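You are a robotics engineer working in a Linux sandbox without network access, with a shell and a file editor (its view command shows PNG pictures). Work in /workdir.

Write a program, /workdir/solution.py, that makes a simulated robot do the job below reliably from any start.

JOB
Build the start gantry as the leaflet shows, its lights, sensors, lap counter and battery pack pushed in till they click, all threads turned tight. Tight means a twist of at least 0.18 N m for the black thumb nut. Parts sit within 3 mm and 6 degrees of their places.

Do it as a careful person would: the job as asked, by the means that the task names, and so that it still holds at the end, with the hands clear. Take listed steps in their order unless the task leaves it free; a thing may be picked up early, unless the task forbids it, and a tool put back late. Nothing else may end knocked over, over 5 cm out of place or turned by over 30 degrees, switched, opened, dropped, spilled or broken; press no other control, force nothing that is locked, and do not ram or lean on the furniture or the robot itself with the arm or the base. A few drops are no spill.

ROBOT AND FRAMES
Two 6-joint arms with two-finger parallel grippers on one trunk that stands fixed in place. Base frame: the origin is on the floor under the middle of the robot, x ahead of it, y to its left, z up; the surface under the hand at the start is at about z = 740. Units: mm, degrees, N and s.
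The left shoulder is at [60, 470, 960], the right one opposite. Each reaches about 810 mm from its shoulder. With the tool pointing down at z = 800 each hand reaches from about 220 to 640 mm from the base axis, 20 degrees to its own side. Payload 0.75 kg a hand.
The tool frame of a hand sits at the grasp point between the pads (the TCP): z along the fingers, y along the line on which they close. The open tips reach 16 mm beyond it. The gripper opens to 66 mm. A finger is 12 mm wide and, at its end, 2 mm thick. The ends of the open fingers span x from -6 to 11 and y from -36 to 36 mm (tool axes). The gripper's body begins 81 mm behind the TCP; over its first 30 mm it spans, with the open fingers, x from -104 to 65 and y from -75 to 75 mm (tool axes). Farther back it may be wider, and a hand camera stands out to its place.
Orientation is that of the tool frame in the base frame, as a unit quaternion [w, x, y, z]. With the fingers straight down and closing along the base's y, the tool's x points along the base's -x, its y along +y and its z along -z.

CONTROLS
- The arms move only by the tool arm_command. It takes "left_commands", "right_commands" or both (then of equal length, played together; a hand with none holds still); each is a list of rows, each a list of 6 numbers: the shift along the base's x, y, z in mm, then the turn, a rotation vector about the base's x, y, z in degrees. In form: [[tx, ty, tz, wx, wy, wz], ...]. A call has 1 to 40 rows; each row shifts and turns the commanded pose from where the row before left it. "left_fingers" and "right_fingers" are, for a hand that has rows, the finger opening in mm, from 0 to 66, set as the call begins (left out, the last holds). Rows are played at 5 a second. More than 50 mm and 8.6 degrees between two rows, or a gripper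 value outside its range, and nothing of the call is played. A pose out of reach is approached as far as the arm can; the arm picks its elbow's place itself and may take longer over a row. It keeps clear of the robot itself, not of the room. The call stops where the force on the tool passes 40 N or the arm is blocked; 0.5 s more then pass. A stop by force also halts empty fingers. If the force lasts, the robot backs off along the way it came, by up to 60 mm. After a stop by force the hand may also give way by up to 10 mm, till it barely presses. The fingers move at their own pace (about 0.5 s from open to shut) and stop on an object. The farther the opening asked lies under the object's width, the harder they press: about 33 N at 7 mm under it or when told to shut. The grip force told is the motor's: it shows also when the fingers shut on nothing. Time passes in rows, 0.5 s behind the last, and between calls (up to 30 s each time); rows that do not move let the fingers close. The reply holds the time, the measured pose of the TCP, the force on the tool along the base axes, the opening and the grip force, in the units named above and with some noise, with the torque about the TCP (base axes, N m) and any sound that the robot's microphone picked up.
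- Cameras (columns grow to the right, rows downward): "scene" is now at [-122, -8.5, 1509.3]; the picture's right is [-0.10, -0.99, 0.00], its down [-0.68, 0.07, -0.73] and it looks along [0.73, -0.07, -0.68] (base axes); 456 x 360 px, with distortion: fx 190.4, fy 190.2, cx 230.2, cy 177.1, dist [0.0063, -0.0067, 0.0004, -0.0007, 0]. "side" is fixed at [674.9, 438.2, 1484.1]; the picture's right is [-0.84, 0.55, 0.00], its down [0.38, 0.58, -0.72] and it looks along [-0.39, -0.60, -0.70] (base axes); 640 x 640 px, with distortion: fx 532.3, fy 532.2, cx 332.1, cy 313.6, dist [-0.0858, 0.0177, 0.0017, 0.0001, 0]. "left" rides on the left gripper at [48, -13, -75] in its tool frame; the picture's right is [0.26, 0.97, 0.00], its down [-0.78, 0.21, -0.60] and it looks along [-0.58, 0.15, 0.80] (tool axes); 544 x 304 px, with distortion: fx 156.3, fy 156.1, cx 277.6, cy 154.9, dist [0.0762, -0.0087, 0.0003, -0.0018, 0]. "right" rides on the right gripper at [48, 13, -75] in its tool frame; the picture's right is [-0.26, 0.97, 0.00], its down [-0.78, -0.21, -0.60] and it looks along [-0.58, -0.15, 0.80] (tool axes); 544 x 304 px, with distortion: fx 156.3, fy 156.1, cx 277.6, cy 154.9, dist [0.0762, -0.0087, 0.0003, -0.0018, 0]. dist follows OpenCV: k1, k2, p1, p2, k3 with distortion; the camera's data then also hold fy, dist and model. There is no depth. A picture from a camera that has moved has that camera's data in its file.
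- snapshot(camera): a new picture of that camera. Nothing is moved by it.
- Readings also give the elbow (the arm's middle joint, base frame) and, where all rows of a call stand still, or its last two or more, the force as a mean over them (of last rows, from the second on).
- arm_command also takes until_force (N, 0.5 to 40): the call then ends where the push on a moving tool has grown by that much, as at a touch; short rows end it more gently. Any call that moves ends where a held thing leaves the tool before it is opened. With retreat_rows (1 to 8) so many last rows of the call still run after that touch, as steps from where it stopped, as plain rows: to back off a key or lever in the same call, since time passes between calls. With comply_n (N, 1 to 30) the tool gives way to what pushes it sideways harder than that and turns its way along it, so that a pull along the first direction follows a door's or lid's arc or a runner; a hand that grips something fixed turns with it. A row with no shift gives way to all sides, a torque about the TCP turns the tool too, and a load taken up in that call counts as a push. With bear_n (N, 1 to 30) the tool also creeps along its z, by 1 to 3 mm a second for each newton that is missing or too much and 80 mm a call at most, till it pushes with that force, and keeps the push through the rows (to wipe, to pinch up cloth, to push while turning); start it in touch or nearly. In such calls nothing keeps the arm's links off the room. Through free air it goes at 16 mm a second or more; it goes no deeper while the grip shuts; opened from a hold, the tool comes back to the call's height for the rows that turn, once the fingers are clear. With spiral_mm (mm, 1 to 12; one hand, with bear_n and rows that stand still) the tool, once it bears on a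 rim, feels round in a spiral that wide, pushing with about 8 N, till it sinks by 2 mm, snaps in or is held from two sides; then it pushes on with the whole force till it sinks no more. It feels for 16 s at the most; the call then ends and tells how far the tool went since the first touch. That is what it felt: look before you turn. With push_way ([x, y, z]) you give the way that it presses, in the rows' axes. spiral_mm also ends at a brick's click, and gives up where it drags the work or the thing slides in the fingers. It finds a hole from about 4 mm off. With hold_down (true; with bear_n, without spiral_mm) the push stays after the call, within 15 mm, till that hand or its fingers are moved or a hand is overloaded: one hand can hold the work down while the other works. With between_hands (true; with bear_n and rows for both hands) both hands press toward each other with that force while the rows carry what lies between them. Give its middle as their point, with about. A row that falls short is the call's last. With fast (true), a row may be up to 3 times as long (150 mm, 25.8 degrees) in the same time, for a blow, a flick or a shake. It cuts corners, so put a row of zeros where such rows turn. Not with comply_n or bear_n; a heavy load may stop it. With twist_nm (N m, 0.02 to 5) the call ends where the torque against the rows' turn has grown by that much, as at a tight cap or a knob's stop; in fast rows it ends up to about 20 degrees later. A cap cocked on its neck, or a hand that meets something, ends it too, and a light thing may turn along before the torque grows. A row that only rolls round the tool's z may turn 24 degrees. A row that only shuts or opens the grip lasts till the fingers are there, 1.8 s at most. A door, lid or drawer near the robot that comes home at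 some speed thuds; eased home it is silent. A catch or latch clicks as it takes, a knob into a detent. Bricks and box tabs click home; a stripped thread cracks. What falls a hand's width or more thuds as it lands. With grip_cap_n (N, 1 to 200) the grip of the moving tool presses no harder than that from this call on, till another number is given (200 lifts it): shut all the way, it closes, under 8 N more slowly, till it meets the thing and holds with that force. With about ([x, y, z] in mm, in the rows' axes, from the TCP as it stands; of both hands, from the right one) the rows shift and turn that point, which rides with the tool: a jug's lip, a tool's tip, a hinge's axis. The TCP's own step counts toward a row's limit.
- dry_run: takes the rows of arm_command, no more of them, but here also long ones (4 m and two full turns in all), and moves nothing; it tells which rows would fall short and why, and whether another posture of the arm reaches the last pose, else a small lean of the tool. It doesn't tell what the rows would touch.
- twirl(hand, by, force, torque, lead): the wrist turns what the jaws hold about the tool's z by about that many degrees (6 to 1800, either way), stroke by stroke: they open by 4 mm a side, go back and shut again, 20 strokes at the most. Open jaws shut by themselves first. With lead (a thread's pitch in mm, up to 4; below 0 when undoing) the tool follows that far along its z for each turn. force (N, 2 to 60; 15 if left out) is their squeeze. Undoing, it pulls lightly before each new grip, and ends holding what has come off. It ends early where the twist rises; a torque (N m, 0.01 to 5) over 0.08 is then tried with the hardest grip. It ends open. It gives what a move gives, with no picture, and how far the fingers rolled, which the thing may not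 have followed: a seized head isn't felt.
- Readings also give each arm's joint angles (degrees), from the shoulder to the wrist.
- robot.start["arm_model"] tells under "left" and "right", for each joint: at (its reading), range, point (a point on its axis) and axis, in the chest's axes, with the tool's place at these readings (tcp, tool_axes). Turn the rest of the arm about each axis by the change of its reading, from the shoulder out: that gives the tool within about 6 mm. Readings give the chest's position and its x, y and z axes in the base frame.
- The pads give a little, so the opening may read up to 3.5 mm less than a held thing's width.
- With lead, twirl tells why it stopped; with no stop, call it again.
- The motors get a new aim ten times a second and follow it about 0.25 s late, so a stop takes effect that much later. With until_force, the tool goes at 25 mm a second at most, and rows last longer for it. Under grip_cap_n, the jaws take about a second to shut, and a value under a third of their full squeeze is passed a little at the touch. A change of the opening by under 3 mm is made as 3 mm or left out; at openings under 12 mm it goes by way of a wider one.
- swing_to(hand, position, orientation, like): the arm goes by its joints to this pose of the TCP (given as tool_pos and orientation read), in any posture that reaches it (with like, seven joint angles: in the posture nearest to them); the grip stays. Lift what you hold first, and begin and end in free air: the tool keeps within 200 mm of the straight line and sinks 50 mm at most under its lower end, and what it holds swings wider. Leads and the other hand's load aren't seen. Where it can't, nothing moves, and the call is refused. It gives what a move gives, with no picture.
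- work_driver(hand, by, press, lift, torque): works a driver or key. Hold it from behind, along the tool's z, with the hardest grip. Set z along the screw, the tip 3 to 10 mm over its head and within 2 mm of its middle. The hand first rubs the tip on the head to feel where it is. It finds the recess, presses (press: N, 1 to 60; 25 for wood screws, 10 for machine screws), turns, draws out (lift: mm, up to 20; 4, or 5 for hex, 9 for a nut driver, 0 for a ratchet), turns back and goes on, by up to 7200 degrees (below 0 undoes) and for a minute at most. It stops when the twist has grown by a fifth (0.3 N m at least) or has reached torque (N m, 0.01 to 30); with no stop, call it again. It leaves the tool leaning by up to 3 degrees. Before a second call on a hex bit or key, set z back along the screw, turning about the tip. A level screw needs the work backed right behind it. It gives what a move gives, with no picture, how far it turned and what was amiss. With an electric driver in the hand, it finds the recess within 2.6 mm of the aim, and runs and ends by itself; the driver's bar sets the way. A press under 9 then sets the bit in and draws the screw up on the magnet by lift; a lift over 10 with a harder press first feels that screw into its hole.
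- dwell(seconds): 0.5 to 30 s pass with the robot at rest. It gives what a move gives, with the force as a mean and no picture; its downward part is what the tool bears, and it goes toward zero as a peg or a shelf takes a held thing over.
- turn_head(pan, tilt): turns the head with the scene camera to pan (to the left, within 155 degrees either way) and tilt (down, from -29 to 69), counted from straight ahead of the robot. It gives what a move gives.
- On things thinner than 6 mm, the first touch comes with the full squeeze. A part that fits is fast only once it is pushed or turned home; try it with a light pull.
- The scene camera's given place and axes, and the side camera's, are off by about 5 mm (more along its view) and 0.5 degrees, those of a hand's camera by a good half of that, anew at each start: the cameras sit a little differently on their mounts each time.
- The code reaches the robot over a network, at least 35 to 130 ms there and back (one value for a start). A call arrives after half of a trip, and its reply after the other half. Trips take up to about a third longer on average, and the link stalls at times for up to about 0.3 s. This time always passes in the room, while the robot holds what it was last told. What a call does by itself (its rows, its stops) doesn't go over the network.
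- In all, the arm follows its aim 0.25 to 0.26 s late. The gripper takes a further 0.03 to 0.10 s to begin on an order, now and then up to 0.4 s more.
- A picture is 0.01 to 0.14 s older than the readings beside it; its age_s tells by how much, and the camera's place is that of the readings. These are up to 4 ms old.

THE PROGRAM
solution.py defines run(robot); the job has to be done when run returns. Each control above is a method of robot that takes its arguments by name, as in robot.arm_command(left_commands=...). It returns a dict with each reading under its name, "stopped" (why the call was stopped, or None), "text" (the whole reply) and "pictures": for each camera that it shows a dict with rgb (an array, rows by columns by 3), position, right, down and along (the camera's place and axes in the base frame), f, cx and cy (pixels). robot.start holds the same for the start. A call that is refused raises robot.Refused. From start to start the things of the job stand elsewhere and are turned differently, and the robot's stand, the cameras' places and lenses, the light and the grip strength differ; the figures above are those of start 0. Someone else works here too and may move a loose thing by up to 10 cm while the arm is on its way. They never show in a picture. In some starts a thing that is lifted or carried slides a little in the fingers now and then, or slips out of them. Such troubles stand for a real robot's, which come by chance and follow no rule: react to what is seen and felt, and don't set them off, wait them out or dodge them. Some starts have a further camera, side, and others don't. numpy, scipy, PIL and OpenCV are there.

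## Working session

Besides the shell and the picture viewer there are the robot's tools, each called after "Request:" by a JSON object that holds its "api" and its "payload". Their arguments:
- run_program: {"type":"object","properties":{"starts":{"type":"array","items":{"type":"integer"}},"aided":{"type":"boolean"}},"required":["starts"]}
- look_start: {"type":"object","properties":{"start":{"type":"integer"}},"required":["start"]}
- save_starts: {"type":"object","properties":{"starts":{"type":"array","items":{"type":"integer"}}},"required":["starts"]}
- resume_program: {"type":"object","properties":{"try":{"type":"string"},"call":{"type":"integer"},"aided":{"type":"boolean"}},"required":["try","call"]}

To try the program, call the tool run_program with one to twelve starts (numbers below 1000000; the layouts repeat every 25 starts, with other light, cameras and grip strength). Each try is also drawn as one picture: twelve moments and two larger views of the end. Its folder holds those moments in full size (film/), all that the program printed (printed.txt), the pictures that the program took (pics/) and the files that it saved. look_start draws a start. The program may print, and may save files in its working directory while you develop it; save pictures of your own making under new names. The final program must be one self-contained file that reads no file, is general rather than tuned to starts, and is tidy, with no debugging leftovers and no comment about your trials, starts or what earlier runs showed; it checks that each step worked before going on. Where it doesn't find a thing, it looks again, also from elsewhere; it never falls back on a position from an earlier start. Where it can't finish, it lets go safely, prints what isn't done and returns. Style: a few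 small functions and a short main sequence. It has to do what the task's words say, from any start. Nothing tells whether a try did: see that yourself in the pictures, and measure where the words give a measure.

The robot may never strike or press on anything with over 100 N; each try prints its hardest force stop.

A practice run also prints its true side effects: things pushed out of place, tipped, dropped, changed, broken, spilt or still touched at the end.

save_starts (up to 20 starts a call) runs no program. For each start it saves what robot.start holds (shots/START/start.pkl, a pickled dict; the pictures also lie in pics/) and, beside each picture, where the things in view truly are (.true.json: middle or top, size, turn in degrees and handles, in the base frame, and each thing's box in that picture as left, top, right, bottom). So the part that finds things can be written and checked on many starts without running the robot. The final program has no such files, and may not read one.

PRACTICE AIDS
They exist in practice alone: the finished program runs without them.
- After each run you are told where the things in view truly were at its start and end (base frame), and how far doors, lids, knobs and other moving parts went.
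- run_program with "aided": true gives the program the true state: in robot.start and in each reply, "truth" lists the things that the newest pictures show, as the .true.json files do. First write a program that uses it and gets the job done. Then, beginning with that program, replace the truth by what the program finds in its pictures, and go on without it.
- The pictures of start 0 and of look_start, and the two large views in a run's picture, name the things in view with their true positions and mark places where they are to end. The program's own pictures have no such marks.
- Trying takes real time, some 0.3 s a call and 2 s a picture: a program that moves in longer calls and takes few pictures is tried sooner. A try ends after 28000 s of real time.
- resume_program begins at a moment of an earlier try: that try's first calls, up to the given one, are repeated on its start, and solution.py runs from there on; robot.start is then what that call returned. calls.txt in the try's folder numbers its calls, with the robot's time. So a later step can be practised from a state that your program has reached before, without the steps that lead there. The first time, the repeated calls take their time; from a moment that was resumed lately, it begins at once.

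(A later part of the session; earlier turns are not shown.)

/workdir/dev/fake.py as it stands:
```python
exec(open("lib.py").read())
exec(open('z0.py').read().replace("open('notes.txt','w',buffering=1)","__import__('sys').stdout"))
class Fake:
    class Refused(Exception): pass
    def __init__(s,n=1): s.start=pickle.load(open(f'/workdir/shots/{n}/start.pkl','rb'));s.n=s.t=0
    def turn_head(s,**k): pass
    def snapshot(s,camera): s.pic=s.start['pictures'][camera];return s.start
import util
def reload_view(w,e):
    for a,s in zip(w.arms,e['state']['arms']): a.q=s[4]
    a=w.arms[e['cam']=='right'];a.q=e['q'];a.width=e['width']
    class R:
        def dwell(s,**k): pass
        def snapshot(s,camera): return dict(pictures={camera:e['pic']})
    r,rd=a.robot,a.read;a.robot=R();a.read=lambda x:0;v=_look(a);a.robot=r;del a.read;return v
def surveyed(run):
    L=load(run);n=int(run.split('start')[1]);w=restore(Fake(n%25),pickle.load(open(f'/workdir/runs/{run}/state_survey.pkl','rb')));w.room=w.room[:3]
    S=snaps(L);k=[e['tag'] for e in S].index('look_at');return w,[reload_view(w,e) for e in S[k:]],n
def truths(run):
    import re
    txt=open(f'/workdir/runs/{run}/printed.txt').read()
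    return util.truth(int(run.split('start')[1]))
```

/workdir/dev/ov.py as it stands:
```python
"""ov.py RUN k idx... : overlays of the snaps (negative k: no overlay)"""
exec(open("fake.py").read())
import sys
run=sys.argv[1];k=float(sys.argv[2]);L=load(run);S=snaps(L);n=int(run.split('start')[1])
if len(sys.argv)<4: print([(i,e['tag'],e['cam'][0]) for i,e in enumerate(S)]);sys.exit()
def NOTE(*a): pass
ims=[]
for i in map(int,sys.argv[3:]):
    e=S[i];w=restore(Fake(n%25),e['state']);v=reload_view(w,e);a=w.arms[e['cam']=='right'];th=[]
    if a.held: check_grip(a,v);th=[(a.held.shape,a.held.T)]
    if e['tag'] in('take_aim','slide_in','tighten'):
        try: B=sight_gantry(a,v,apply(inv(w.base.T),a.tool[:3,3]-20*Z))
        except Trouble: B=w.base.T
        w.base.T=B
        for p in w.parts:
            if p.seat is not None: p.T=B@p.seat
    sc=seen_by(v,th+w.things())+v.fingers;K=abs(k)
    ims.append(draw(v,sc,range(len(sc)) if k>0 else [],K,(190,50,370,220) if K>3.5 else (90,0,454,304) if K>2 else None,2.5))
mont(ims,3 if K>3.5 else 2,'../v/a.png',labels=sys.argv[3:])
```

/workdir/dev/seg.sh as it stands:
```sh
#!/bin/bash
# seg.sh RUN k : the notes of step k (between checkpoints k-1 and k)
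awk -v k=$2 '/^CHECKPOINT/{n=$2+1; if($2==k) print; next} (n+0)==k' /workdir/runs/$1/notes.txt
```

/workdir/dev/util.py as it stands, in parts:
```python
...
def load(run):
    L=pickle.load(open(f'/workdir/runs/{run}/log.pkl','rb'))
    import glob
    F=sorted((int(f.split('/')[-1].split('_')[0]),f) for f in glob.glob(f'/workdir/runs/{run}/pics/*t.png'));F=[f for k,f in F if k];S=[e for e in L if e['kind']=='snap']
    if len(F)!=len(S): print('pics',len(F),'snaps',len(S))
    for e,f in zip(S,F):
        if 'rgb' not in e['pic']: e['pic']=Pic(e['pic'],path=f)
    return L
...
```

```bash
cd /workdir/dev; cat src/f_world.py src/g_look.py
```

```text
# ---------------------------------------------------------------- the workplace and the room in it

class Trouble(Exception):
    """Something did not go as planned."""


class Stopped(Trouble):
    """A move ended early."""


class Lost(Trouble):
    """A thing is not where it was thought to be."""

    def __init__(self, thing):
        super().__init__(f'the {thing.sort.name if thing.sort else "base"} is not where it was')
        thing.lost = True


class Thing:
    """A shape at a pose, None while unknown. A part has a sort too, and a seat on the base once it is put there."""

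    def __init__(self, shape, sort=None):
        self.shape, self.sort, self.T, self.seat, self.lost = shape, sort, None, None, False


class World:
    def __init__(self, robot):
        self.robot = robot
        self.arms = [Arm(self, name) for name in SIDES]
        self.base, self.holder, self.leaflet = Thing(BASE), Thing(HOLDER), Thing(LEAFLET)
        self.parts = [Thing(sort.shape, sort=sort) for sort in SORTS for _ in range(sort.count)]
        self.room, self.bounds, self.failures = [], None, []

    def things(self, *skipped):
        """The shapes and poses of all that is known to be on the table."""
        skipped += tuple(arm.held for arm in self.arms)
        return [(thing.shape, thing.T) for thing in [self.base, self.holder, self.leaflet] + self.parts
                if thing.T is not None and thing not in skipped]

    def obstacles(self, *skipped):
        """The things and the room; while parts are missing, also all the space in which they may be."""
        missing = [part.sort for part in self.parts if part.T is None]
        return self.things(*skipped) + self.room + [(UNKNOWN, pose((TABLE + (106 if POSTS in missing else 45)) * Z))] * bool(missing)

    def move_base(self, T, place=np.zeros(3)):
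        """Note where the base is, with all that is built on it: level on the table, and with this place as in T."""
        turn = rot(heading(T[:3, 0]) * Z)
        self.base.T = pose([*(apply(T, place) - turn @ place)[:2], TABLE], turn)
        for part in self.parts:
            if part.seat is not None:
                part.T = self.base.T @ part.seat


def hand_balls():
    """Balls that fill the hand, with a margin: x, y, z, radius, and the share of the opening that is added to y."""
    balls = [(53, 0, -85, 24, 0), (30, 0, -92, 16, 0), (-4, 0, -120, 36, 0), (0, 0, -160, 48, 0), (0, 0, -200, 48, 0)]
    balls += [(x, y, -92, 19, 0) for x in (-9, 4) for y in np.linspace(-61, 61, 7)]
    for back in (1, 5, 10, 16, 23, 31, 40, 50, 61, 72):
        radius = min(0.8 + 0.19 * back, 11)
        balls += [(x, side * (min(1.4 + 0.4 * back, 27) - radius), TIPS[2] - back, radius + 0.05 * back, side / 2)
                  for x in np.linspace(radius - 2.2 - back / 3, 8.1 + 0.25 * back - radius, 3) for side in (-1, 1)]
    return np.array(balls + [(-50, 0, -128, 26, 0), (-78, 0, -122, 34, 0), (-92, 0, -114, 32, 0)])


HAND = hand_balls()
UNKNOWN = Shape(box((0, 1500), (-1500, 1500), (-500, 0), 'table'), dots=20)
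TRUNK = Shape(box((-400, 182), (-700, 700), (700, 840), 'black'),
              *[lathe([(r, 800), (r, top)], 'black', 60, y) for y in (-470, 470) for r, top in [(100, 870), (65, 1000)]])


def hand_at(tools, openings):
    """The middles of the hand's balls."""
    return apply(tools, HAND[:, :3]) + (np.reshape(openings, (-1, 1)) * HAND[:, 4])[..., None] * tools[:, None, :3, 1]


def pinch(gaps, margin):
    """The cost of leaving so little room: 0 with the margin, 1 at a touch and steeply more beyond."""
    return np.clip(1 - gaps / margin, 0, 1) ** 2 + 4 * np.maximum(-gaps, 0)


def crowding(balls, radii, things, margin):
    """For each set of balls, the cost of how near it comes to the things."""
    cost, reach = np.zeros(len(balls)), radii + margin
    low, high = (balls - reach[:, None]).min(1), (balls + reach[:, None]).max(1)
    for shape, T in things:
        corners = apply(T, shape.points)
        sets = np.flatnonzero(((high > corners.min(0)) & (low < corners.max(0))).all(1))
        n, m = np.nonzero(balls[sets, :, 2] - reach < corners[:, 2].max())
        local = apply(inv(T), balls[sets[n], m])
        near = (np.abs(local - shape.middle) < np.ptp(shape.points, axis=0) / 2 + reach[m, None]).all(1)
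        if near.any():
            gaps = np.min([s.distance(local[near]) for s in shape.solids if not s.flat], 0) - radii[m[near]]
            least = np.full(len(balls), np.inf)
            np.minimum.at(least, sets[n[near]], gaps)
            cost += pinch(least, margin)
    return cost


def strain(q):
    """The cost of joint angles near their limits; infinite beyond them."""
    room = np.nan_to_num(np.minimum(q - LOWEST, HIGHEST - q), nan=-1)
    return np.where(room.min(1) > 0, 2 * (np.clip(1 - room / [20, 15, 25, 20, 20, 15], 0, 1) ** 2).sum(1), np.inf)


def risk(arm, q, openings, things, margin, laden=False):
    """The cost of how near the arm (if laden, with its part) comes to the things and the robot itself at these angles."""
    tools = arm.flaws.tools(q)
    hand, joints = hand_at(tools, openings), chain(arm.side, q)[1] + arm.flaws.foot
    forearm = joints[:, 3:4] + np.linspace(0.1, 1, 9)[:, None] * (joints[:, 2:3] - joints[:, 3:4])
    folded = (np.linalg.norm(hand[:, -2:, None] - forearm[:, None, :3], axis=3) - HAND[-2:, 3:4]).min((1, 2)) - 24
    things = things + [(TRUNK, pose(arm.flaws.foot))]
    cost = crowding(np.hstack([hand, forearm]), np.r_[HAND[:, 3], [38] * 9], things, margin) + pinch(folded, 5)
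    if laden:
        dots = arm.held.shape.dots[::len(arm.held.shape.dots) // 80]
        cost += crowding(apply(tools @ arm.grip, dots), np.zeros(len(dots)), things, margin)
    return cost


# ---------------------------------------------------------------- moving about

DOWN = np.diag([-1.0, 1, -1])
BLOCKED = 8.0  # a cost that is too high to take


def aimed(azimuth, lean, roll=0.0):
    """The tool pointing down, leaned so that it points toward the azimuth, and rolled."""
    return rot(np.multiply.outer(azimuth, Z)) @ rot(np.multiply.outer(lean, -Y)) @ DOWN @ rot(np.multiply.outer(roll, Z))


def ladder(arm, q):
    """Joint angles for the same tool pose, for higher ones nearer the shoulder, and for the arm drawn in."""
    tool = arm.flaws.tools(q[None])[0]
    inward = unit((shoulder(arm.side) - tool[:3, 3]) * [1, 1, 0])
    rungs = arm.flaws.joints(shifted(tool, np.array([45 * Z, 100 * Z + 15 * inward, 170 * Z + 50 * inward])))
    return [q, *rungs[np.isfinite(strain(rungs))], np.array([q[0], -18, 112, 0, 86, q[5]])]


def travel(arm, tool):
    """Take the tool to a pose by the shortest of several ways that keeps clear of everything."""
    goal, things = arm.flaws.joints(tool)[0], arm.world.obstacles()
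    if np.isinf(strain(goal[None])[0]):
        raise Trouble('a place is out of reach')
    limit = 4 + risk(arm, np.array([arm.q, goal]), arm.width, things, 22, arm.held).max()

    def toll(a, b):
        costs = risk(arm, arm.between(a, b, 0.7), arm.width, things, 22, arm.held)
        return 0.3 + 0.1 * len(costs) + costs.sum() + 1000 * (costs.max() > limit)

    stops, routes = ladder(arm, arm.q) + ladder(arm, goal)[::-1], [(0, [])]
    for j, stop in enumerate(stops[1:], 1):
        routes.append(min((cost + toll(stops[i], stop), route + [j]) for i, (cost, route) in enumerate(routes)))
    cost, route = routes[-1]
    if cost > 1000:
        arm.world.failures.append(tool)
        raise Trouble('there is no free way')
    for j in route:
        arm.follow(arm.between(arm.q, stops[j], 0.6 if arm.held else 1.0))


def glide(arm, tool, stride=12.0):
    """Take the tool to a pose in a straight line."""
    step = difference(tool, arm.tool)
    count = int(max(np.linalg.norm(step[:3]) / stride, np.linalg.norm(step[3:]) / 4)) + 1
    path = arm.flaws.joints(nudged(arm.tool, np.outer(np.arange(1, count + 1) / count, step)))
    path = path[np.isfinite(path).all(1)]
    if len(path):
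        arm.follow(np.clip(path, LOWEST - 3, HIGHEST + 3))


def park(arm):
    """Take the arm out of the other's way, unless it is there."""
    tool = pose([270, -470 * arm.side, 1000], aimed(0, 0))
    if np.linalg.norm(difference(tool, arm.tool)) > 30:
        travel(arm, tool)


def take_turn(arm):
    for other in arm.world.arms:
        if other is not arm:
            park(other)


# ---------------------------------------------------------------- looking

def look(arm):
    """A picture from the hand's camera, with the fingers marked as hiding what lies behind them."""
    arm.read(arm.robot.dwell(seconds=0.5))
    view = View(arm.robot.snapshot(camera=arm.name)['pictures'][arm.name], arm.tool @ arm.flaws.mount)
    view.balance(grid(*np.linspace(*arm.world.bounds, 80).T[:2], TABLE).reshape(-1, 3))
    view.fingers = [(FINGERS[s], inv(arm.flaws.mount) @ pose(s * (arm.width + 1) / 2 * Y)) for s in (-1, 1)]
    view.explain(view.fingers)
    return view


def seen_by(view, things):
    return [(shape, inv(view.camera) @ T) for shape, T in things]


def viewpoint(arm, target, distance, elevation=70, earlier=()):
    """A tool pose that shows the target from about that far and high, but not from where earlier views saw it."""
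    turns = aimed(*grid(np.arange(0, 360, 30), [0, 20, 40, 60], np.arange(-150, 181, 30)).reshape(-1, 3).T)
    tools = pose(target - turns @ apply(arm.flaws.mount, distance * unit([0, -0.15, 1])), turns)
    q, lines = arm.flaws.joints(tools), unit((tools @ arm.flaws.mount)[:, :3, 3] - target)
    cost = strain(q) + np.nan_to_num(np.abs(q - arm.q)).max(1) / 120 + ((np.degrees(np.arcsin(lines[:, 2])) - elevation) / 20) ** 2
    for view in earlier:
        cost += 4 * np.exp((lines @ unit(view.camera[:3, 3] - target) - 1) / 0.12)
    best = np.argsort(cost)[:min(150, np.isfinite(cost).sum())]
    if not len(best):
        return np.inf, None
    hidden = cast([(shape, pose(-target - 20 * Z) @ T) for shape, T in arm.world.things()], lines[best])[0]
    cost = cost[best] + 3 * risk(arm, q[best], 66, arm.world.obstacles(), 20) + 3 * ((hidden > 25) & (hidden < distance))
    return cost.min(), tools[best[cost.argmin()]]


def look_at(world, target, distance, elevation=70, earlier=()):
    """A picture of the target by the free arm that is best placed for it, or None."""
    arms = [arm for arm in world.arms if not arm.held]
    choices = [viewpoint(arm, target, distance, elevation, earlier) for arm in arms]
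    costs = [cost + np.linalg.norm(target - arm.tool[:3, 3]) / 400 for arm, (cost, _) in zip(arms, choices)]
    best = int(np.argmin(costs))
    if costs[best] > 2 * BLOCKED:
        return None
    take_turn(arms[best])
    if arms[best].width < 60:
        arms[best].fingers(66, 1)
    travel(arms[best], choices[best][1])
    return look(arms[best])


def patch_sizes(mask):
    _, labels, stats, _ = cv2.connectedComponentsWithStats(cv2.morphologyEx(np.uint8(mask), cv2.MORPH_OPEN, np.ones((3, 3))))
    return stats[labels, cv2.CC_STAT_AREA] * (labels > 0)


def overview(world):
    """Find the table, the base, the holder and the leaflet roughly with the head's camera."""
    world.robot.turn_head(pan=-5, tilt=48)
    view = View(world.robot.snapshot(camera='scene')['pictures']['scene'])
    plane = grid(np.arange(150, 950, 5), np.arange(-850, 650, 5), TABLE)[:, :, 0]
    view.balance(plane[20:90:3, 80:230:3].reshape(-1, 3))
    pixels = view.project(plane)
    red, green, blue = cv2.split(view.sample(pixels))
    low, high = world.bounds = np.percentile(plane[patch_sizes((green > 1.17 * red) & (green > 1.1 * blue)) > 500], [0.2, 99.8], 0)
    on_table = ((plane >= low) & (plane <= high)).all(-1)
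    poses = pose(plane[::3, ::3][on_table[::3, ::3]])
    for thing, shape in [(world.base, BLURRED_BASE), (world.holder, HOLDER)]:
        thing.T = climb(shape, poses[np.argsort(-match(shape, poses, [view])[0])[:3]], [view], [8, 8, 0, 0, 0, 2], 12)[0]
    view.explain(seen_by(view, [(BASE, world.base.T)]))
    sizes = patch_sizes(on_table & (view.sample(pixels, np.float32(view.evidence[CODE['white']])) > 0))
    paper = plane[sizes > sizes.max() / 8]
    paper = paper[(paper[:, 0] > world.base.T[0, 3]) & (paper[:, 0] < plane[sizes == sizes.max()][:, 0].min() + 50)]
    world.leaflet.T = pose([np.percentile(paper[:, 0], 6), (paper[:, 1].min() + paper[:, 1].max()) / 2, TABLE]) @ EASEL
    walls = box((high[0], 1500), (-1500, 1500), (0, 2000), 'white'), box((-500, 1500), (-1500, low[1]), (0, 2000), 'white')
    world.room = [(Shape(solid, dots=20), pose()) for solid in [*walls, box((0, 1500), (-1500, 1500), (0, TABLE), 'table')]]


# ---------------------------------------------------------------- calibration

# place from the base's middle (y toward the arm's own side), azimuth, lean and roll
STATIONS = [((-60, 60, 155), 30, 15, 0), ((-40, 110, 145), -10, 25, -35), ((-70, 20, 140), 75, 20, 50),
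            ((-90, 40, 155), 0, 55, 0), ((-20, 90, 140), 40, 5, -60), ((-50, 70, 140), 60, 30, 160)]


def sight_base(arm, view, doubt):
    """The camera's pose as the base in the picture gives it, and a matrix that weighs its errors; None if unclear."""
    base, camera = arm.world.base.T, view.camera
    if doubt:
        values = arm.flaws.values + doubt * np.random.default_rng(0).normal(size=(250, 21)) * Flaws.SPREAD
        cameras = np.array([f.tools(arm.q[None])[0] @ f.mount for f in [Flaws(arm.name, v) for v in values]])
        poses = camera @ inv(cameras) @ base
        poses = poses[np.argsort(-match(BLURRED_BASE, poses, [view])[0])[:5]]
        camera = base @ inv(climb(BLURRED_BASE, poses, [view], [8, 8, 8, 2, 2, 3], 12, 20)[0]) @ camera
    x, covariance, counts = fit_edges([view], lambda x: [[(BASE, inv(nudged(camera, x)) @ base)] + view.fingers], [0],
                                      [8, 8, 8, 4, 4, 4], (6, 4, 2, 2), 3)
    if counts[0, 0] > 120 and counts[0, 1] > 0.65:
        return nudged(camera, x), np.linalg.cholesky(inv(covariance + np.diag(np.repeat([0.15, 0.04], 3) ** 2))).T


def fit_flaws(name, sightings):
    q, cameras, weights = map(np.array, zip(*sightings))

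    def misfit(x):
        flaws = Flaws(name, x * Flaws.SPREAD)
        return np.r_[(weights @ difference(flaws.tools(q) @ flaws.mount, cameras)[..., None]).ravel(), x]

    return Flaws(name, least_squares(misfit, np.zeros(21), loss='soft_l1', f_scale=2).x * Flaws.SPREAD)


def calibrate(arm):
    """Learn the arm's flaws from pictures of the base in several postures."""
    take_turn(arm)
    sightings = []
    for count, (place, azimuth, lean, roll) in enumerate(STATIONS * 2):
        if count >= len(STATIONS) == len(sightings):
            break
        place = arm.world.base.T[:3, 3] + np.multiply(place, [1, -arm.side, 1])
        places = place + np.outer(np.arange(0, 150, 15), unit((shoulder(arm.side) - place) * [1, 1, 0]))
        tools = pose(places, aimed(arm.side * azimuth, lean, arm.side * roll))
        q = arm.flaws.joints(tools)
        costs = strain(q) + risk(arm, np.nan_to_num(q), 66, arm.world.obstacles(), 25) + 0.2 * np.arange(len(q))
        if costs.min() < BLOCKED:
            travel(arm, tools[costs.argmin()])
            sighting = sight_base(arm, look(arm), [1, 0.5, 0.3, 0][min(len(sightings), 3)])
            if sighting:
                sightings.append((arm.q, *sighting))
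                arm.flaws = fit_flaws(arm.name, sightings)
    if len(sightings) < 4:
        raise Trouble(f'the {arm.name} hand does not see the base well enough')


def survey(world, earlier):
    """Pictures of the whole table from the hands, from other sides than the earlier ones."""
    low, high = world.bounds
    targets = grid(np.arange(max(low[0], 200) + 70, high[0] - 100, 150), np.linspace(high[1] - 100, low[1] + 120, 6), TABLE)
    targets = targets[:, :, 0].swapaxes(0, 1)
    targets[1::2] = targets[1::2, ::-1].copy()
    views = []
    for target in targets.reshape(-1, 3):
        behind, aside, _ = apply(inv(world.leaflet.T), target)
        if behind < 0 or abs(aside) > 210:
            views.append(look_at(world, target, 250, 70, earlier))
    return [view for view in views if view]
```

```bash
cd /workdir/dev; cat src/h_find.py src/i_plan.py
```

```text
# ---------------------------------------------------------------- finding the parts

SURE = 0.8  # the quality from which a pose is trusted


def fit(world, things, views, frame, spread, reaches=(4, 3, 2), others=()):
    """The motion that lays the things' edges on the pictures' (spread about the frame), and how well they agree."""
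    others = world.things(*things) + list(others)
    backdrops = [seen_by(view, others) + view.fingers for view in views]

    def motion(x):
        return frame @ pose(x[:3], rot(x[3:])) @ inv(frame)

    def arrange(x):
        moved = [(thing.shape, motion(x) @ thing.T) for thing in things]
        return [seen_by(view, moved) + backdrop for view, backdrop in zip(views, backdrops)]

    x, _, counts = fit_edges(views, arrange, range(len(things)), spread, reaches, 2.0)
    return motion(x), counts.prod(1).sum() / (counts[:, 0].sum() + 8)


def resting(shape, turns, places):
    """Poses with these turns and their origins over these places, let down on the table."""
    lowest = (shape.points @ turns.swapaxes(-1, -2))[..., 2].min(-1)
    return pose(places * [1, 1, 0] + np.multiply.outer(TABLE - lowest, Z), turns)


def guesses(sort, place, aloft, count=2500):
    """Random poses in which a part lies or stands with a spot of its colour over the place, or at it if aloft."""
    rng, own = np.random.default_rng(0), np.flatnonzero(sort.shape.colours == sort.colour)
    turns = np.array([align(up, Z) for up, _ in sort.rests])[rng.integers(len(sort.rests), size=count)]
    turns, dots = rot(np.outer(rng.uniform(0, 360, count), Z)) @ turns, rng.choice(own, count)
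    shown = (turns[:, 2] * sort.shape.normals[dots]).sum(1) > 0.3
    turns, places = turns[shown], (place - (turns @ sort.shape.dots[dots, :, None])[..., 0])[shown]
    return pose(places, turns) if aloft else resting(sort.shape, turns, places)


def gatherings(world, sort, views, places, pixels):
    """Those of a grid of places where the pictures agree on a small patch of the sort's colour, the best first."""
    votes = np.array([cv2.remap(view.evidence[sort.colour], at, None, cv2.INTER_NEAREST) for view, at in zip(views, pixels)])
    ayes, noes = (np.maximum(s * votes, 0).sum(0, np.float32).reshape(places.shape[:3]) for s in (1, -1))
    votes = 100 * (ayes - 0.3 * noes) / (ayes + noes + 100)
    votes = cv2.GaussianBlur(votes, (0, 0), 1) - 1.7 * cv2.GaussianBlur(np.maximum(votes, 0), (0, 0), 6)
    behind, aside, _ = np.moveaxis(apply(inv(world.leaflet.T), places), -1, 0)
    votes[((behind > -5) & (np.abs(aside) < 220)) | ((places[..., 2] > TABLE + 60) & (sort is not POSTS))] = 0
    votes[((places < world.bounds[0] + [-45, 25, 0]) | (places > world.bounds[1] - 25))[..., :2].any(-1)] = 0
    found = []
    while len(found) < 4 * sort.count and votes.max() > 3:
        found.append(places.reshape(-1, 3)[votes.argmax()])
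        votes[np.linalg.norm((places[:, :, 0] - found[-1])[..., :2], axis=-1) < 22] = 0
    return found


def clearest(views, place, count):
    """The views that show a place from nearest."""
    views = [view for view in views if view.inside(view.project(place), 8)
             and np.isinf(cast(view.fingers, unit(apply(inv(view.camera), [place])))[0][0])]
    return sorted(views, key=lambda view: np.linalg.norm(view.camera[:3, 3] - place))[:count]


def propped(world, part, T):
    """Whether a part at this pose may rest on something other than the table."""
    props = [(thing.shape, thing.T) for thing in (world.holder, world.base)]
    props += [(other.shape, other.T) for other in world.parts if other.sort is BEAMS and other is not part and other.T is not None]
    feet = apply(T, part.shape.dots[::8]) * [1, 1, 0] + (TABLE + 2) * Z
    return crowding(feet[None], np.zeros(len(feet)), props, 2.0)[0] > 0


def polish(world, part, T, views):
    """A pose near T that fits the pictures' edges, and how well it does."""
    sort, free, middle = part.sort, propped(world, part, T), apply(T, part.shape.middle)
    if len(sort.spins) > 4 and angle(T[:3, 2], Z) % 170 > 10:
        T = T @ sort.spins[(T @ sort.spins)[:, 2, 0].argmax()]
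    if not free:
        up = max((up for up, _ in sort.rests), key=lambda up: T[2, :3] @ up)
        turn = align(T[:3, :3] @ up, Z) @ T[:3, :3]
        T = resting(part.shape, turn, middle - turn @ part.shape.middle)
    known, part.T = part.T, T
    motion, agreement = fit(world, [part], views, pose(middle), [3, 3, 3, 6, 6, 6] if free else [3, 3, 1, 0.6, 0.6, 6])
    part.T = known
    return motion @ T, agreement


def locate(world, part, place, views):
    """The pose that best explains the pictures with the part's colour at about this place, and its quality."""
    sort, views = part.sort, clearest(views, place, 4)
    if not views:
        return 0, None
    poses, spread = guesses(sort, place, False), [4, 4, 0, 0, 0, 8]
    if propped(world, part, poses[0]) and sort not in (BEAMS, POSTS):
        poses, spread = np.vstack([poses, guesses(sort, place, True)]), [4, 4, 4, 10, 10, 10]
    scores, starts = match(part.shape, poses, views, 3)[0], []
    while len(starts) < 5 and np.isfinite(scores.max()):
        starts.append(poses[scores.argmax()])
        alike = (poses[:, :3, 2] @ starts[-1][:3, 2] > 0.8) & ((poses[:, :3, 0] @ starts[-1][:3, 0] > 0.9) | (len(sort.spins) > 4))
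        scores[alike] = -np.inf
    results = [polish(world, part, T, views) for T in climb(part.shape, np.array(starts), views, spread, 8, 16)[:3]]
    scores, seen = match(part.shape, np.array([T for T, _ in results]), views)
    qualities = [agreement + 0.5 * score / (seen.max() + 20) for (_, agreement), score in zip(results, scores)]
    return max(qualities), results[int(np.argmax(qualities))][0]


def search(world, parts, views, low, high):
    """Give the parts the poses that the pictures show between two corners. Returns the places that are in doubt."""
    for part in parts:
        part.T = None
    places = grid(np.arange(low[0], high[0], 4), np.arange(low[1], high[1], 4), TABLE + np.array([12, 19, 29, 41, 82]))
    pixels, doubts = [np.float32(view.project(places)).reshape(len(places), -1, 2) for view in views], []
    for sort in [sort for sort in SORTS if any(part.sort is sort for part in parts)]:
        sought, found = [part for part in parts if part.sort is sort], []
        for view in views:
            view.explain(seen_by(view, world.things()) + view.fingers)
        for place in gatherings(world, sort, views, places, pixels):
            if sum(quality > SURE for quality, _ in found) < len(sought):
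                found.append(locate(world, sought[0], place, views))
        NOTE('  found', sort.name, [(round(float(q), 2), *apply(T, sort.shape.middle).round().astype(int).tolist()) for q, T in found if T is not None])
        for quality, T in sorted(found, key=lambda entry: -entry[0]):
            if sought and quality > 0.35:
                middle = apply(T, sort.shape.middle)
                if all(np.linalg.norm(apply(p.T, p.shape.middle) - middle) > 16 for p in world.parts if p.T is not None):
                    sought.pop().T = T
                    doubts += [middle] * int(quality < SURE)
    return doubts


def find(world, parts, near=None):
    """Find the parts: round the place `near` first, then all over the table, with closer looks where there is doubt."""
    views = []
    for turn in range(near is None, 4):
        if turn:
            views += survey(world, views)
            if turn == 1 and near is None:
                place_fixtures(world, views)
            low, high = world.bounds - [[45], [0]]
        else:
            for offset in [0, 70 * Y, -70 * Y]:
                views += filter(None, [look_at(world, near * [1, 1, 0] + TABLE * Z + offset, 210, 65, views)])
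            low, high = near - 150, near + 150
        doubts = search(world, parts, views, low, high)
        for _ in range(2):
            closer = [view for place in doubts for view in [look_at(world, place, 150, 55, clearest(views, place, 2))] if view]
            if closer:
                views += closer
                doubts = search(world, parts, views, low, high)
        if all(part.T is not None for part in parts) and (turn > 1 or not doubts):
            return
    raise Trouble('not found: ' + ', '.join(part.sort.name for part in parts if part.T is None))


def place_fixtures(world, views):
    """Fit the holder and the leaflet to the hands' pictures."""
    for thing in (world.holder, world.leaflet):
        near = clearest(views, thing.T[:3, 3] + 20 * Z, 5)
        motion, agreement = fit(world, [thing], near, pose(thing.T[:3, 3]), [10, 15, 0.3, 0.1, 0.1, 3], (12, 6, 3))
        if agreement > 0.35:
            thing.T = motion @ thing.T


def find_base(world):
    """Find the base again after it has been shifted."""
    views, steps = [], np.random.default_rng(0).uniform(-1, 1, (1500, 6)) * [110, 110, 0, 0, 0, 25]
    while len(views) < 3:
        views += filter(None, [look_at(world, world.base.T[:3, 3], 280, 60, views)])
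        poses = nudged(world.base.T, steps)
        poses = poses[np.argsort(-match(BLURRED_BASE, poses, views, 4)[0])[:5]]
        world.move_base(climb(BLURRED_BASE, poses, views, [8, 8, 0, 0, 0, 3], 12)[0])
        motion, agreement = fit(world, [world.base], views, world.base.T, [6, 6, 1, 0.3, 0.3, 2], (6, 4, 2))
        NOTE('  base', agreement, world.base.T[:3, 3])
        if agreement > 0.5 or not views:
            break
    if agreement < 0.5:
        raise Lost(world.base)
    world.move_base(motion @ world.base.T)


# ---------------------------------------------------------------- planning the grasps

SLACK = 9.0    # how much wider than a part the fingers open
REGRASP = 3.0  # the cost of setting a part down and taking it anew
DEPOTS = [(300, 0), (390, 0), (300, 110), (300, -110), (330, 240), (450, 260), (300, -230), (330, -500), (500, -300)]


def grasps(sort):
    """The ways to hold a part: its poses in the tool's frame, the widths held, and their costs."""
    options = []
    for point, axis, width in sort.holds:
        for sign, swing, depth in grid([1, -1], np.arange(0, 360, 15), [3, 7, 13]).reshape(-1, 3):
            y, z = sign * axis, rot(swing * axis) @ np.roll(axis, 1)
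            tool = pose(point, np.column_stack([np.cross(y, z), y, z])) @ pose(depth * Z - TIPS)
            options.append((inv(tool), width, 0.012 * (13 - depth) ** 2 + 0.5 * axis[2]))
    grips, widths, costs = map(np.array, zip(*options))
    free = crowding(hand_at(inv(grips), widths + SLACK), HAND[:, 3], [(sort.shape, pose())], 1) < 1
    return grips[free], widths[free], costs[free]


def raised(tools, height):
    """The tools moved up as steeply as fingers on both sides of a part allow."""
    return shifted(tools, height * unit(Z - tools[..., :3, 1] * tools[..., 2:3, 1]))


def effort(arm, tools, openings, things=None):
    """The cost of bringing the tool down to each pose. Without the things it is a quick estimate."""
    costs, shape = np.full(tools.shape[:-2], np.inf), tools.shape[:-2]
    fair = (tools[..., 2, 2] < -0.15) & (np.abs(tools[..., 2, 1]) < (0.65 if things else 0.05))
    tools, openings = tools[fair], np.broadcast_to(openings, shape)[fair]
    if not len(tools):
        return costs
    q, sights = arm.flaws.joints(tools), unit(tools[:, :3, :3] @ arm.flaws.mount[:3, 3])
    cost = strain(q) + 2 * (1 + tools[:, 2, 2]) + 1.5 * (1 - sights[:, 2]) + 10 * tools[:, 2, 1] ** 2
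    floor = pinch((tools[:, 2, :3] @ HAND[:, :3].T + tools[:, 2, 3:] - HAND[:, 3]).min(1) - TABLE, 5)
    if things:
        cost[floor > BLOCKED] = np.inf
        for height in (0, 12, 26, 45):
            left = np.flatnonzero(cost < 3 * BLOCKED)
            if len(left):
                q = arm.flaws.joints(raised(tools[left], height))
                cost[left] += strain(q) / 4 + risk(arm, np.nan_to_num(q), openings[left], things, 5) * (0.4 if height else 1)
        for failure in arm.world.failures:
            cost += 3 * np.exp(-((difference(tools, failure) / 25) ** 2).sum(1))
    costs[fair] = cost if things else cost + floor + 0.7
    return costs


def placements(world, part):
    """Poses in which the part may be set down on free bits of the table, and their costs."""
    sort, things = part.sort, world.things(part) + world.room[:-1] + [(TRUNK, pose())]
    low, high = world.bounds
    spots = grid(np.arange(low[0] + 40, high[0] - 60, 12), np.arange(low[1] + 60, high[1] - 60, 12), TABLE + 5).reshape(-1, 3)
    behind, aside, _ = apply(inv(world.leaflet.T), spots).T
    spots = spots[(behind < 0) | (np.abs(aside) > 230)]
    narrow = crowding(spots[:, None], np.full(1, 18.0), things, 70)
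    spots = [spots[np.argmin(narrow + (np.linalg.norm(spots[:, :2] - depot, axis=1) / 110) ** 2)] for depot in DEPOTS]
    poses, costs = [], []
    for up, cost in sort.rests:
        for k, spot in enumerate(spots * int(cost < NEVER)):
            turns = rot(np.outer(np.arange(0, 360 / len(sort.spins) if abs(up[2]) == 1 else 360, 45) + 15 * (k % 3), Z)) @ align(up, Z)
            poses += list(resting(part.shape, turns, spot - turns @ part.shape.middle))
            costs += [cost] * len(turns)
    dots = apply(np.array(poses), part.shape.dots[::6])
    return np.array(poses), REGRASP + np.array(costs) + 4 * crowding(dots, np.zeros(dots.shape[1]), things, 18)


def plan(world, part, goal):
    """The first move on the cheapest way that brings the part to the goal, directly or by way of the table.

    Returns the whole cost, the arm, the grip, the width held, and where to set the part down (None for the goal).
    """
    sort, things = part.sort, world.obstacles(part)
    grips, widths, wear = grasps(sort)
    carrier = [arm for arm in world.arms if arm.held]
    for arm in carrier:
        grips, widths, wear = np.vstack([grips, arm.grip[None]]), np.r_[widths, arm.width + 1], np.r_[wear, 0]

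    def rate(T, things=None):
        tools = (T @ sort.spins)[:, None] @ inv(grips)
        return np.concatenate([effort(arm, tools, widths + SLACK, things).min(0) + wear / 2 for arm in world.arms])

    last = rate(goal, things)
    if carrier:
        first = np.full(len(last), np.inf)
        first[(world.arms.index(carrier[0]) + 1) * len(grips) - 1] = 0
    else:
        first = rate(part.T, things)
    cost, grasp, target = (first + last).min(), (first + last).argmin(), None
    if cost > first.min() + last.min() + REGRASP + 2 or min(first[grasp], last[grasp]) < last[grasp] > BLOCKED:
        poses, fees = placements(world, part)
        stops, exact = np.array([rate(T) for T in poses]), set()
        while True:
            route, cost = cheapest(first, stops, fees, last)
            unsure = {stop for _, stop in route[:-1]} - exact
            if not unsure or np.isinf(cost):
                break
            for stop in unsure:
                stops[stop] = rate(poses[stop], things)
            exact |= unsure
        grasp, target = route[0][0], poses[route[0][1]] if route[1:] else None
    return cost, world.arms[grasp // len(grips)], grips[grasp % len(grips)], widths[grasp % len(grips)], target


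def cheapest(first, stops, fees, last):
    """The cheapest chain of (grasp, stop) pairs, given each grasp's cost at the start, at each stop and at the goal."""
    rests = [last]
    for _ in range(3):
        values = fees + (stops + rests[-1]).min(1)
        rests.append((stops + values[:, None]).min(0))
    count = int(np.argmin([(first + rest).min() for rest in rests]))
    route, grasp = [], (first + rests[count]).argmin()
    cost = (first + rests[count])[grasp]
    for rest in rests[:count][::-1]:
        stop = (stops[:, grasp] + fees + (stops + rest).min(1)).argmin()
        route.append((grasp, stop))
        grasp = (stops[stop] + rest).argmin()
    return route + [(grasp, None)], cost
```

```bash
cd /workdir/dev; ./seg.sh 022_start101 4 | cut -c1-170 | grep -v "settle" | head -150
```

```text
plan thumb nut 1.05 left 26 None
 # 70 call 303 t 733.90
pick thumb nut left lean 14.73 0.88 0.93 [0.8, -0.3, -2.2, -0.0, -0.2, 0.6]
  miss [0.7, 1.0, -0.3, 0.1, 0.1, 0.2]
  width 24.50 26
plan thumb nut 0.13 left 25.50 None
 # 71 call 313 t 760.80
  grip [0.81, 0.09] [0.6, 0.3, -0.0, -0.2, -3.4, -0.0]
  gantry 0.84 [-1.6, 1.1, 0.9, -0.2, -0.6, 0.2]
    then 0.92 [0.1, 0.0, 0.0, 0.0, 0.0, -0.1]
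  aim [0.8, -1.7, 28.4] 28.99 [3.1, 2.3, -0.4] [-6.5, 5.0, -0.4]
 # 72 call 317 t 767.50
  grip [0.81, 0.62] [-0.1, 0.0, 0.1, -0.1, -1.0, 0.0]
  gantry 0.83 [-0.3, -0.1, 1.0, -0.2, -0.6, 0.1]
    then 0.79 [0.1, 0.0, 0.1, 0.0, 0.0, -0.2]
  aim [0.1, 0.5, 8.3] 8.44 [0.9, 0.7, 0.1] [0.5, -0.7, 2.8]
  probe [0.5, -1.1, 0.8, -0.3, -0.3, 0.1] [1.0, -0.7, 6.4]
 # 73 call 320 t 771.00
  grip [0.79, 0.53] [-0.2, 0.1, 0.6, -0.1, -0.2, 0.0]
  gantry 0.87 [0.2, -0.6, 0.9, 0.0, -0.4, 0.1]
    then 0.89 [0.1, 0.0, 0.1, 0.0, 0.0, -0.1]
  aim [0.1, -0.6, -2.7] -2.67 [-0.4, -0.3, 0.1] [0.9, -0.8, 6.9]
  first stroke 14
  turned 0.01 24.50 [-10.9, 9.8, -1.0] [0.4, -0.8, 1.7, -0.3, -0.2, 0.3]
tighten left 0.00 38
 # 74 call 329 t 788.20
  gantry 0.82 [-0.4, -0.3, 0.7, -0.0, -0.6, 0.1]
    then 0.79 [0.0, 0.0, 0.1, -0.0, 0.0, -0.0]
** TROUBLE the thumb nut is not where it was
  found thumb nut [(0.18, 635, 75, 747), (0.02, 615, 74, 747)]
  found thumb nut [(-0.08, 380, -422, 741), (0.5, 130, -429, 747), (0.52, 127, -452, 748), (0.44, 135, -416, 747), (0.27, 278, -250, 747), (0.42, 149, 2, 747), (0.47, 172
  found thumb nut [(0.26, 172, -613, 747), (0.48, 150, -541, 747), (-0.08, 171, -432, 747), (0.18, 172, -417, 748), (-0.1, 172, -445, 747), (0.47, 161, -5, 747), (0.32, 1
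  found thumb nut [(0.26, 172, -613, 747), (0.48, 150, -541, 747), (-0.08, 171, -432, 747), (0.18, 172, -417, 748), (-0.1, 172, -445, 747), (0.47, 161, -5, 747), (0.32, 1
plan thumb nut 1.21 left 26 None
 # 111 call 461 t 1060.60
pick thumb nut left lean 0.13 0.82 0.88 [0.7, 0.1, -1.7, -0.1, -0.2, -0.4]
  miss [1.3, 1.1, -0.2, 0.1, -0.2, -0.0]
  width 24.10 26
plan thumb nut 0.21 left 25.10 None
 # 112 call 471 t 1085.90
  grip [0.71, 0.42] [-0.2, 0.7, 0.5, -0.0, -0.3, -0.0]
  gantry 0.84 [-0.3, -0.2, 1.3, 0.2, -0.7, 0.0]
    then 0.87 [-0.1, 0.0, 0.1, -0.0, 0.0, 0.1]
  aim [0.2, -0.2, 28.3] 28.44 [0.2, 0.8, -0.1] [-7.8, 7.4, -0.8]
 # 113 call 475 t 1092.40
  grip [0.56, 0.28] [-0.3, 0.0, 0.2, -0.0, 1.4, 0.0]
  gantry 0.80 [1.3, -0.6, 1.3, 0.4, -0.3, -0.1]
    then 0.79 [0.1, 0.0, 0.2, -0.0, 0.0, 0.0]
  aim [0.0, 0.8, 7.3] 7.57 [-1.5, -1.3, 0.4] [2.5, 0.0, 6.3]
  probe [2.7, 3.4, 4.1, -0.4, -0.2, 0.6] [4.5, -2.2, 10.5]
  wiggled [2.9, 1.4, 2.8, -0.4, -0.2, 0.4] [5.2, -3.1, 9.8]
 # 114 call 481 t 1105.20
  grip [0.18, 0.2] [6.8, -0.1, -8.2, -0.0, 6.2, -0.0]
  gantry 0.70 [1.4, -2.8, 2.3, 1.4, 0.3, -0.5]
    then 0.78 [0.2, 0.0, 0.2, -0.0, 0.0, -0.1]
  aim [5.0, -2.5, 6.3] 7.33 [-6.7, -3.6, 0.9] [4.1, -2.1, 8.8]
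 # 115 call 485 t 1111.90
  grip [0.28, 0.01] [-0.1, -0.1, 0.3, -0.0, 0.9, -0.0]
  gantry 0.81 [-2.9, 4.6, 0.2, -0.5, -0.6, 0.8]
    then 0.74 [-0.0, 0.0, 0.1, 0.0, 0.0, 0.1]
  aim [1.8, -4.5, 9.2] 9.36 [1.1, 0.4, -1.0] [1.1, -0.2, 3.3]
  probe [0.1, -1.6, 5.9, -0.3, -0.4, -0.1] [2.5, -2.7, 10.8]
  wiggled [1.8, -2.5, 5.8, -0.7, -0.4, -0.0] [7.4, -6.2, 13.7]
 # 116 call 491 t 1124.40
  grip [0.25, 0.11] [-0.3, -0.1, 0.1, -0.0, 0.8, 0.0]
  gantry 0.82 [0.3, -0.4, 0.4, -0.4, -0.6, -0.2]
    then 0.83 [-0.0, 0.0, 0.1, -0.0, 0.0, 0.1]
  aim [1.4, -2.0, 2.7] 2.98 [-1.5, -0.8, 0.1] [7.7, -5.9, 12.4]
 # 117 call 495 t 1130.90
  grip [0.25, 0.35] [1.4, 0.6, -1.8, 0.5, 31.1, -0.0]
  gantry 0.79 [-0.4, -0.1, 0.6, -0.4, -0.5, -0.1]
    then 0.78 [-0.0, 0.0, 0.1, -0.0, 0.0, 0.1]
  aim [1.7, -1.6, 13.3] 17.38 [-26.8, -15.9, -0.3] [-0.2, 0.6, 2.6]
** TROUBLE a place is out of reach
plan thumb nut 1.70 left 25.10 None
 # 118 call 499 t 1140.60
  grip [0.56, 0.65] [-3.5, -0.3, 5.4, -0.1, -1.2, 0.1]
  gantry 0.22 [-0.0, -0.1, 0.6, 0.0, -0.0, -0.0]
** TROUBLE the base is not where it was
  base 0.94 [431.1, -69.1, 740.0]
plan thumb nut 1.42 left 25.10 None
 # 120 call 508 t 1170.00
  grip [0.79, 0.69] [-1.0, -0.2, 1.7, -0.0, -1.9, 0.0]
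  gantry 0.51 [-1.5, 1.0, 0.3, 0.0, -0.1, -0.2]
    then 0.45 [0.0, -0.0, 0.0, 0.0, -0.0, -0.0]
  aim [1.6, -0.0, 30.1] 30.33 [1.3, -1.2, 0.2] [-6.2, 10.9, 0.0]
 # 121 call 512 t 1176.40
  grip [0.77, 0.51] [-0.5, 0.0, 1.0, -0.1, -1.2, 0.0]
  gantry 0.43 [-0.2, 0.0, 0.5, -0.5, -0.5, 0.0]
    then 0.30 [-0.0, -0.0, 0.0, 0.0, 0.0, -0.0]
  aim [1.2, 0.4, 6.9] 7.11 [1.3, -0.4, 0.1] [0.8, -0.7, 2.5]
  probe [0.3, -0.7, 5.5, -0.4, -0.3, 0.0] [0.1, -1.2, 6.6]
  wiggled [2.7, -1.3, 5.4, -0.3, -0.8, -0.0] [4.6, -5.7, 11.2]
 # 122 call 517 t 1186.50
  grip [0.74, 0.21] [-0.3, 0.0, 0.6, -0.0, -0.8, 0.0]
  gantry 0.47 [2.0, -0.5, 0.1, -0.3, 0.2, 0.3]
    then 0.40 [0.1, -0.0, 0.0, 0.0, -0.0, -0.1]
  aim [1.2, -0.4, 2.6] 2.85 [0.1, -2.0, -0.2] [4.2, -5.7, 9.4]
 # 123 call 521 t 1193.00
  grip [0.72, 0.48] [-0.1, 0.0, 0.2, -0.0, -0.3, 0.0]
  gantry 0.46 [-2.0, -0.2, 0.9, -0.3, -0.5, -0.2]
    then 0.35 [-0.1, -0.0, 0.0, -0.0, 0.0, 0.0]
  aim [0.9, 0.8, 3.5] 3.67 [0.6, 0.8, 0.2] [2.7, -4.3, 1.4]
  probe [0.7, -0.6, 4.6, -0.3, -0.5, -0.2] [5.7, -8.0, 10.9]
  wiggled [1.4, -1.6, 4.6, -0.1, -0.7, -0.3] [5.5, -8.1, 9.6]
 # 124 call 526 t 1203.20
  grip [0.78, 0.53] [-0.1, 0.0, 0.2, -0.0, -0.3, 0.0]
  gantry 0.55 [0.7, -0.3, 0.4, -0.1, -0.3, 0.1]
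    then 0.41 [0.0, -0.0, 0.0, 0.0, 0.0, -0.0]
  aim [1.0, -1.2, 1.9] 2.07 [-0.2, -1.1, -0.5] [3.1, -5.7, 8.3]
 # 125 call 530 t 1209.80
  grip [0.78, 0.7] [-0.0, 0.0, 0.1, -0.0, -0.1, 0.0]
  gantry 0.45 [-0.3, -0.1, 0.9, -0.1, -0.4, -0.1]
    then 0.29 [-0.0, 0.0, 0.0, -0.0, -0.0, -0.0]
  aim [3.4, 0.3, 7.4] 7.45 [0.1, -0.0, 0.2] [-3.3, 4.6, 1.8]
  probe [0.4, -0.7, 4.6, -0.3, -0.3, 0.0] [2.5, -3.6, 6.0]
  wiggled [1.2, -1.0, 4.5, -0.3, -0.5, -0.4] [3.9, -6.7, 8.2]
 # 126 call 536 t 1222.40
  grip [0.72, 0.67] [-0.1, 0.0, 0.2, -0.0, -0.2, 0.0]
  gantry 0.53 [0.4, 0.5, 0.3, -0.1, -0.2, 0.2]
    then 0.39 [0.0, -0.0, 0.0, -0.0, -0.0, -0.0]
  aim [2.5, -1.4, 2.0] 2.13 [-0.1, -0.7, -0.6] [4.9, -7.3, 8.3]
 # 127 call 540 t 1229.10
  grip [0.76, 0.69] [-0.0, 0.0, 0.1, -0.0, -0.1, 0.0]
  gantry 0.47 [-0.3, -0.4, 0.7, -0.2, -0.3, -0.2]
    then 0.33 [0.0, 0.0, 0.0, 0.0, -0.0, -0.1]
  aim [-0.9, 1.8, 8.2] 8.25 [0.2, 0.1, 0.3] [1.2, -1.0, 3.2]
  probe [0.3, -1.0, 4.9, -0.3, -0.3, -0.3] [-2.5, 1.7, 8.0]
  wiggled [1.7, -1.8, 4.4, -0.3, -0.7, -0.1] [5.0, -8.1, 9.8]
 # 128 call 545 t 1239.40
  grip [0.75, 0.16] [0.0, 0.0, -0.1, -0.0, -0.0, 0.0]
  gantry 0.55 [1.1, 0.1, 0.0, -0.1, 0.2, 0.3]
    then 0.41 [0.2, -0.0, 0.1, 0.0, -0.0, -0.2]
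  aim [-1.0, -2.0, 2.0] 2.20 [-0.2, -1.2, -0.3] [5.2, -6.8, 9.6]
 # 129 call 549 t 1246.00
  grip [0.75, 0.7] [0.0, -0.0, 0.0, -0.0, -0.1, 0.0]
  gantry 0.43 [-1.2, 0.3, 0.6, -0.2, -0.3, -0.0]
    then 0.27 [-0.0, 0.0, 0.0, -0.0, 0.0, -0.0]
  aim [1.2, 1.5, 8.2] 8.23 [0.0, 0.4, -0.1] [-1.2, 2.3, 2.6]
  probe [-0.1, -0.9, 4.6, -0.0, -0.7, 0.0] [2.2, -3.7, 9.3]
  wiggled [2.0, -1.6, 4.6, -0.2, -0.9, -0.3] [2.0, -2.9, 9.4]
 # 130 call 555 t 1258.70
  grip [0.72, 0.57] [-0.0, 0.0, 0.0, -0.0, 0.1, 0.0]
  gantry 0.53 [1.6, 0.3, -0.3, -0.1, 0.3, 0.5]
    then 0.40 [0.2, -0.0, 0.0, 0.0, -0.0, -0.2]
  aim [0.4, -0.4, 2.6] 2.75 [-0.3, -1.4, -0.6] [1.7, -2.0, 9.1]
 # 131 call 559 t 1265.20
  grip [0.71, 0.53] [0.0, 0.0, 0.0, -0.0, -0.1, 0.0]
  gantry 0.50 [-1.5, -0.0, 0.2, -0.2, -0.3, -0.0]
    then 0.39 [-0.0, -0.0, 0.0, -0.0, -0.0, -0.0]
```

```bash
cd /workdir/dev; cat > cmds.py <<'E'
import pickle,sys,numpy as np
np.set_printoptions(precision=2,suppress=True,linewidth=200)
L=pickle.load(open(f'/workdir/runs/{sys.argv[1]}/log.pkl','rb'));a,b=map(int,sys.argv[2:4])
for e in L:
    if e['kind']=='cmd' and a<=e['call']<=b: print(e['call'],e['t'],e['arm'][0],e['n'],e['by'][-3:],'w',e['w'],'F',e['F'],'M',e['M'],'stop' if e['stop'] else '',e['k'],e['q'].round(1))
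E
python cmds.py 022_start101 320 338; sed -n 325,335p ../runs/022_start101/calls.txt | cut -c1-200; ls ../runs/022_start101; python ov.py 022_start101 3 73 74
```

```text
321 775.4 l 15 ['twist', 'follow', 'play'] w 24.5 F [-10.9   9.8  -1. ] M [-0.19 -0.15  0.07]  {'twist_nm': 0.15} [36.7 58.5 33.2 18.7 97.8 59.3]
322 776.4 l 2 ['leave', 'let_go', 'play'] w 24.5 F [-7.7  6.  -2.1] M [-0.15 -0.13  0.05]  {} [36.7 58.5 32.6 18.7 98.  59.5]
323 777.8 l 4 ['leave', 'let_go', 'fingers'] w 34.3 F [-8.   5.9 -1. ] M [-0.05 -0.26  0.06]  {'left_fingers': 34.5} [36.7 58.5 32.4 18.7 98.3 59.5]
324 779.6 l 6 ['glide', 'follow', 'play'] w 34.3 F [-9.1  7.1 -1.8] M [-0.1  -0.21  0.06]  {} [ 36.7  59.2  24.9  19.1 105.   61.8]
325 780.8 l 1 ['install', 'tighten', 'fingers'] w 37.4 F [ 3.2 -2.7  0.5] M [ 0.19  0.07 -0.03]  {'left_fingers': 37.0} [ 36.7  59.2  24.8  19.1 105.1  61.8]
326 785.7 l 20 ['travel', 'follow', 'play'] w 37.4 F [ 9.7 -8.7  0.1] M [ 0.03  0.16 -0.05]  {} [ 43.1  44.9  44.6   1.9  91.5 161.9]
327 787.1 l 4 ['travel', 'follow', 'play'] w 37.4 F [ 0.8 -0.6  2.8] M [0.13 0.22 0.  ]  {} [ 43.1  45.1  52.7   1.8  82.8 162.2]
330 790.6 l 6 ['glide', 'follow', 'play'] w 37.4 F [ 0.9 -0.2  2.9] M [0.13 0.18 0.04]  {} [ 43.4  46.   55.7   1.3  78.9 162.6]
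331 792.2 l 4 ['install', 'tighten', 'fingers'] w 4.1 F [0.4 1.8 3.8] M [ 0.06  0.06 -0.01]  {'left_fingers': 0.0} [ 43.4  46.   55.7   1.3  78.9 162.6]
332 793.6 l 3 ['install', 'tighten', 'fingers'] w 37.1 F [-4.3  4.5  1.2] M [-0.01 -0.09  0.  ]  {'left_fingers': 37.0} [ 43.4  46.1  55.7   1.3  78.8 162.6]
333 795.4 l 3 ['install', 'back_off', 'fingers'] w 43.2 F [ 1.2 -0.8  0.6] M [ 0.04 -0.05 -0.01]  {'left_fingers': 43.1} [ 43.4  46.1  55.7   1.3  78.9 162.6]
334 797.4 l 7 ['glide', 'follow', 'play'] w 43.2 F [ 1.7 -1.6 -4.5] M [-0.11 -0.12  0.01]  {} [ 43.4  44.2  51.4   1.3  85.  162.7]
335 798.5 l 1 ['find', 'look_at', 'fingers'] w 66.0 F [ 1.  -1.  -3.9] M [-0.18 -0.15  0.01]  {'left_fingers': 66.0} [ 43.4  44.2  51.    1.3  85.3 162.7]
336 803.1 l 18 ['travel', 'follow', 'play'] w 66.0 F [ 7.1 -6.  -1.8] M [ 0.09  0.18 -0.02]  {} [46.4 24.7 90.1  8.  46.5 72.6]
337 804.5 l 4 ['travel', 'follow', 'play'] w 66.0 F [-0.4 -0.2  3. ] M [ 0.2   0.09 -0.06]  {} [46.3 28.8 92.8  9.  39.7 71. ]
325 780.8 s arm_command
326 785.7 s arm_command
327 787.1 s arm_command
328 788.2 s dwell
329 788.3 s snapshot
330 790.6 s arm_command
331 792.2 s arm_command
332 793.6 s arm_command
333 795.4 s arm_command
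334 797.4 s arm_command
335 798.5 s arm_command
calls.txt
film
film.png
log.pkl
notes.txt
pics
printed.txt
solution.py
state_0.pkl
state_1.pkl
state_2.pkl
state_3.pkl
state_4.pkl
```

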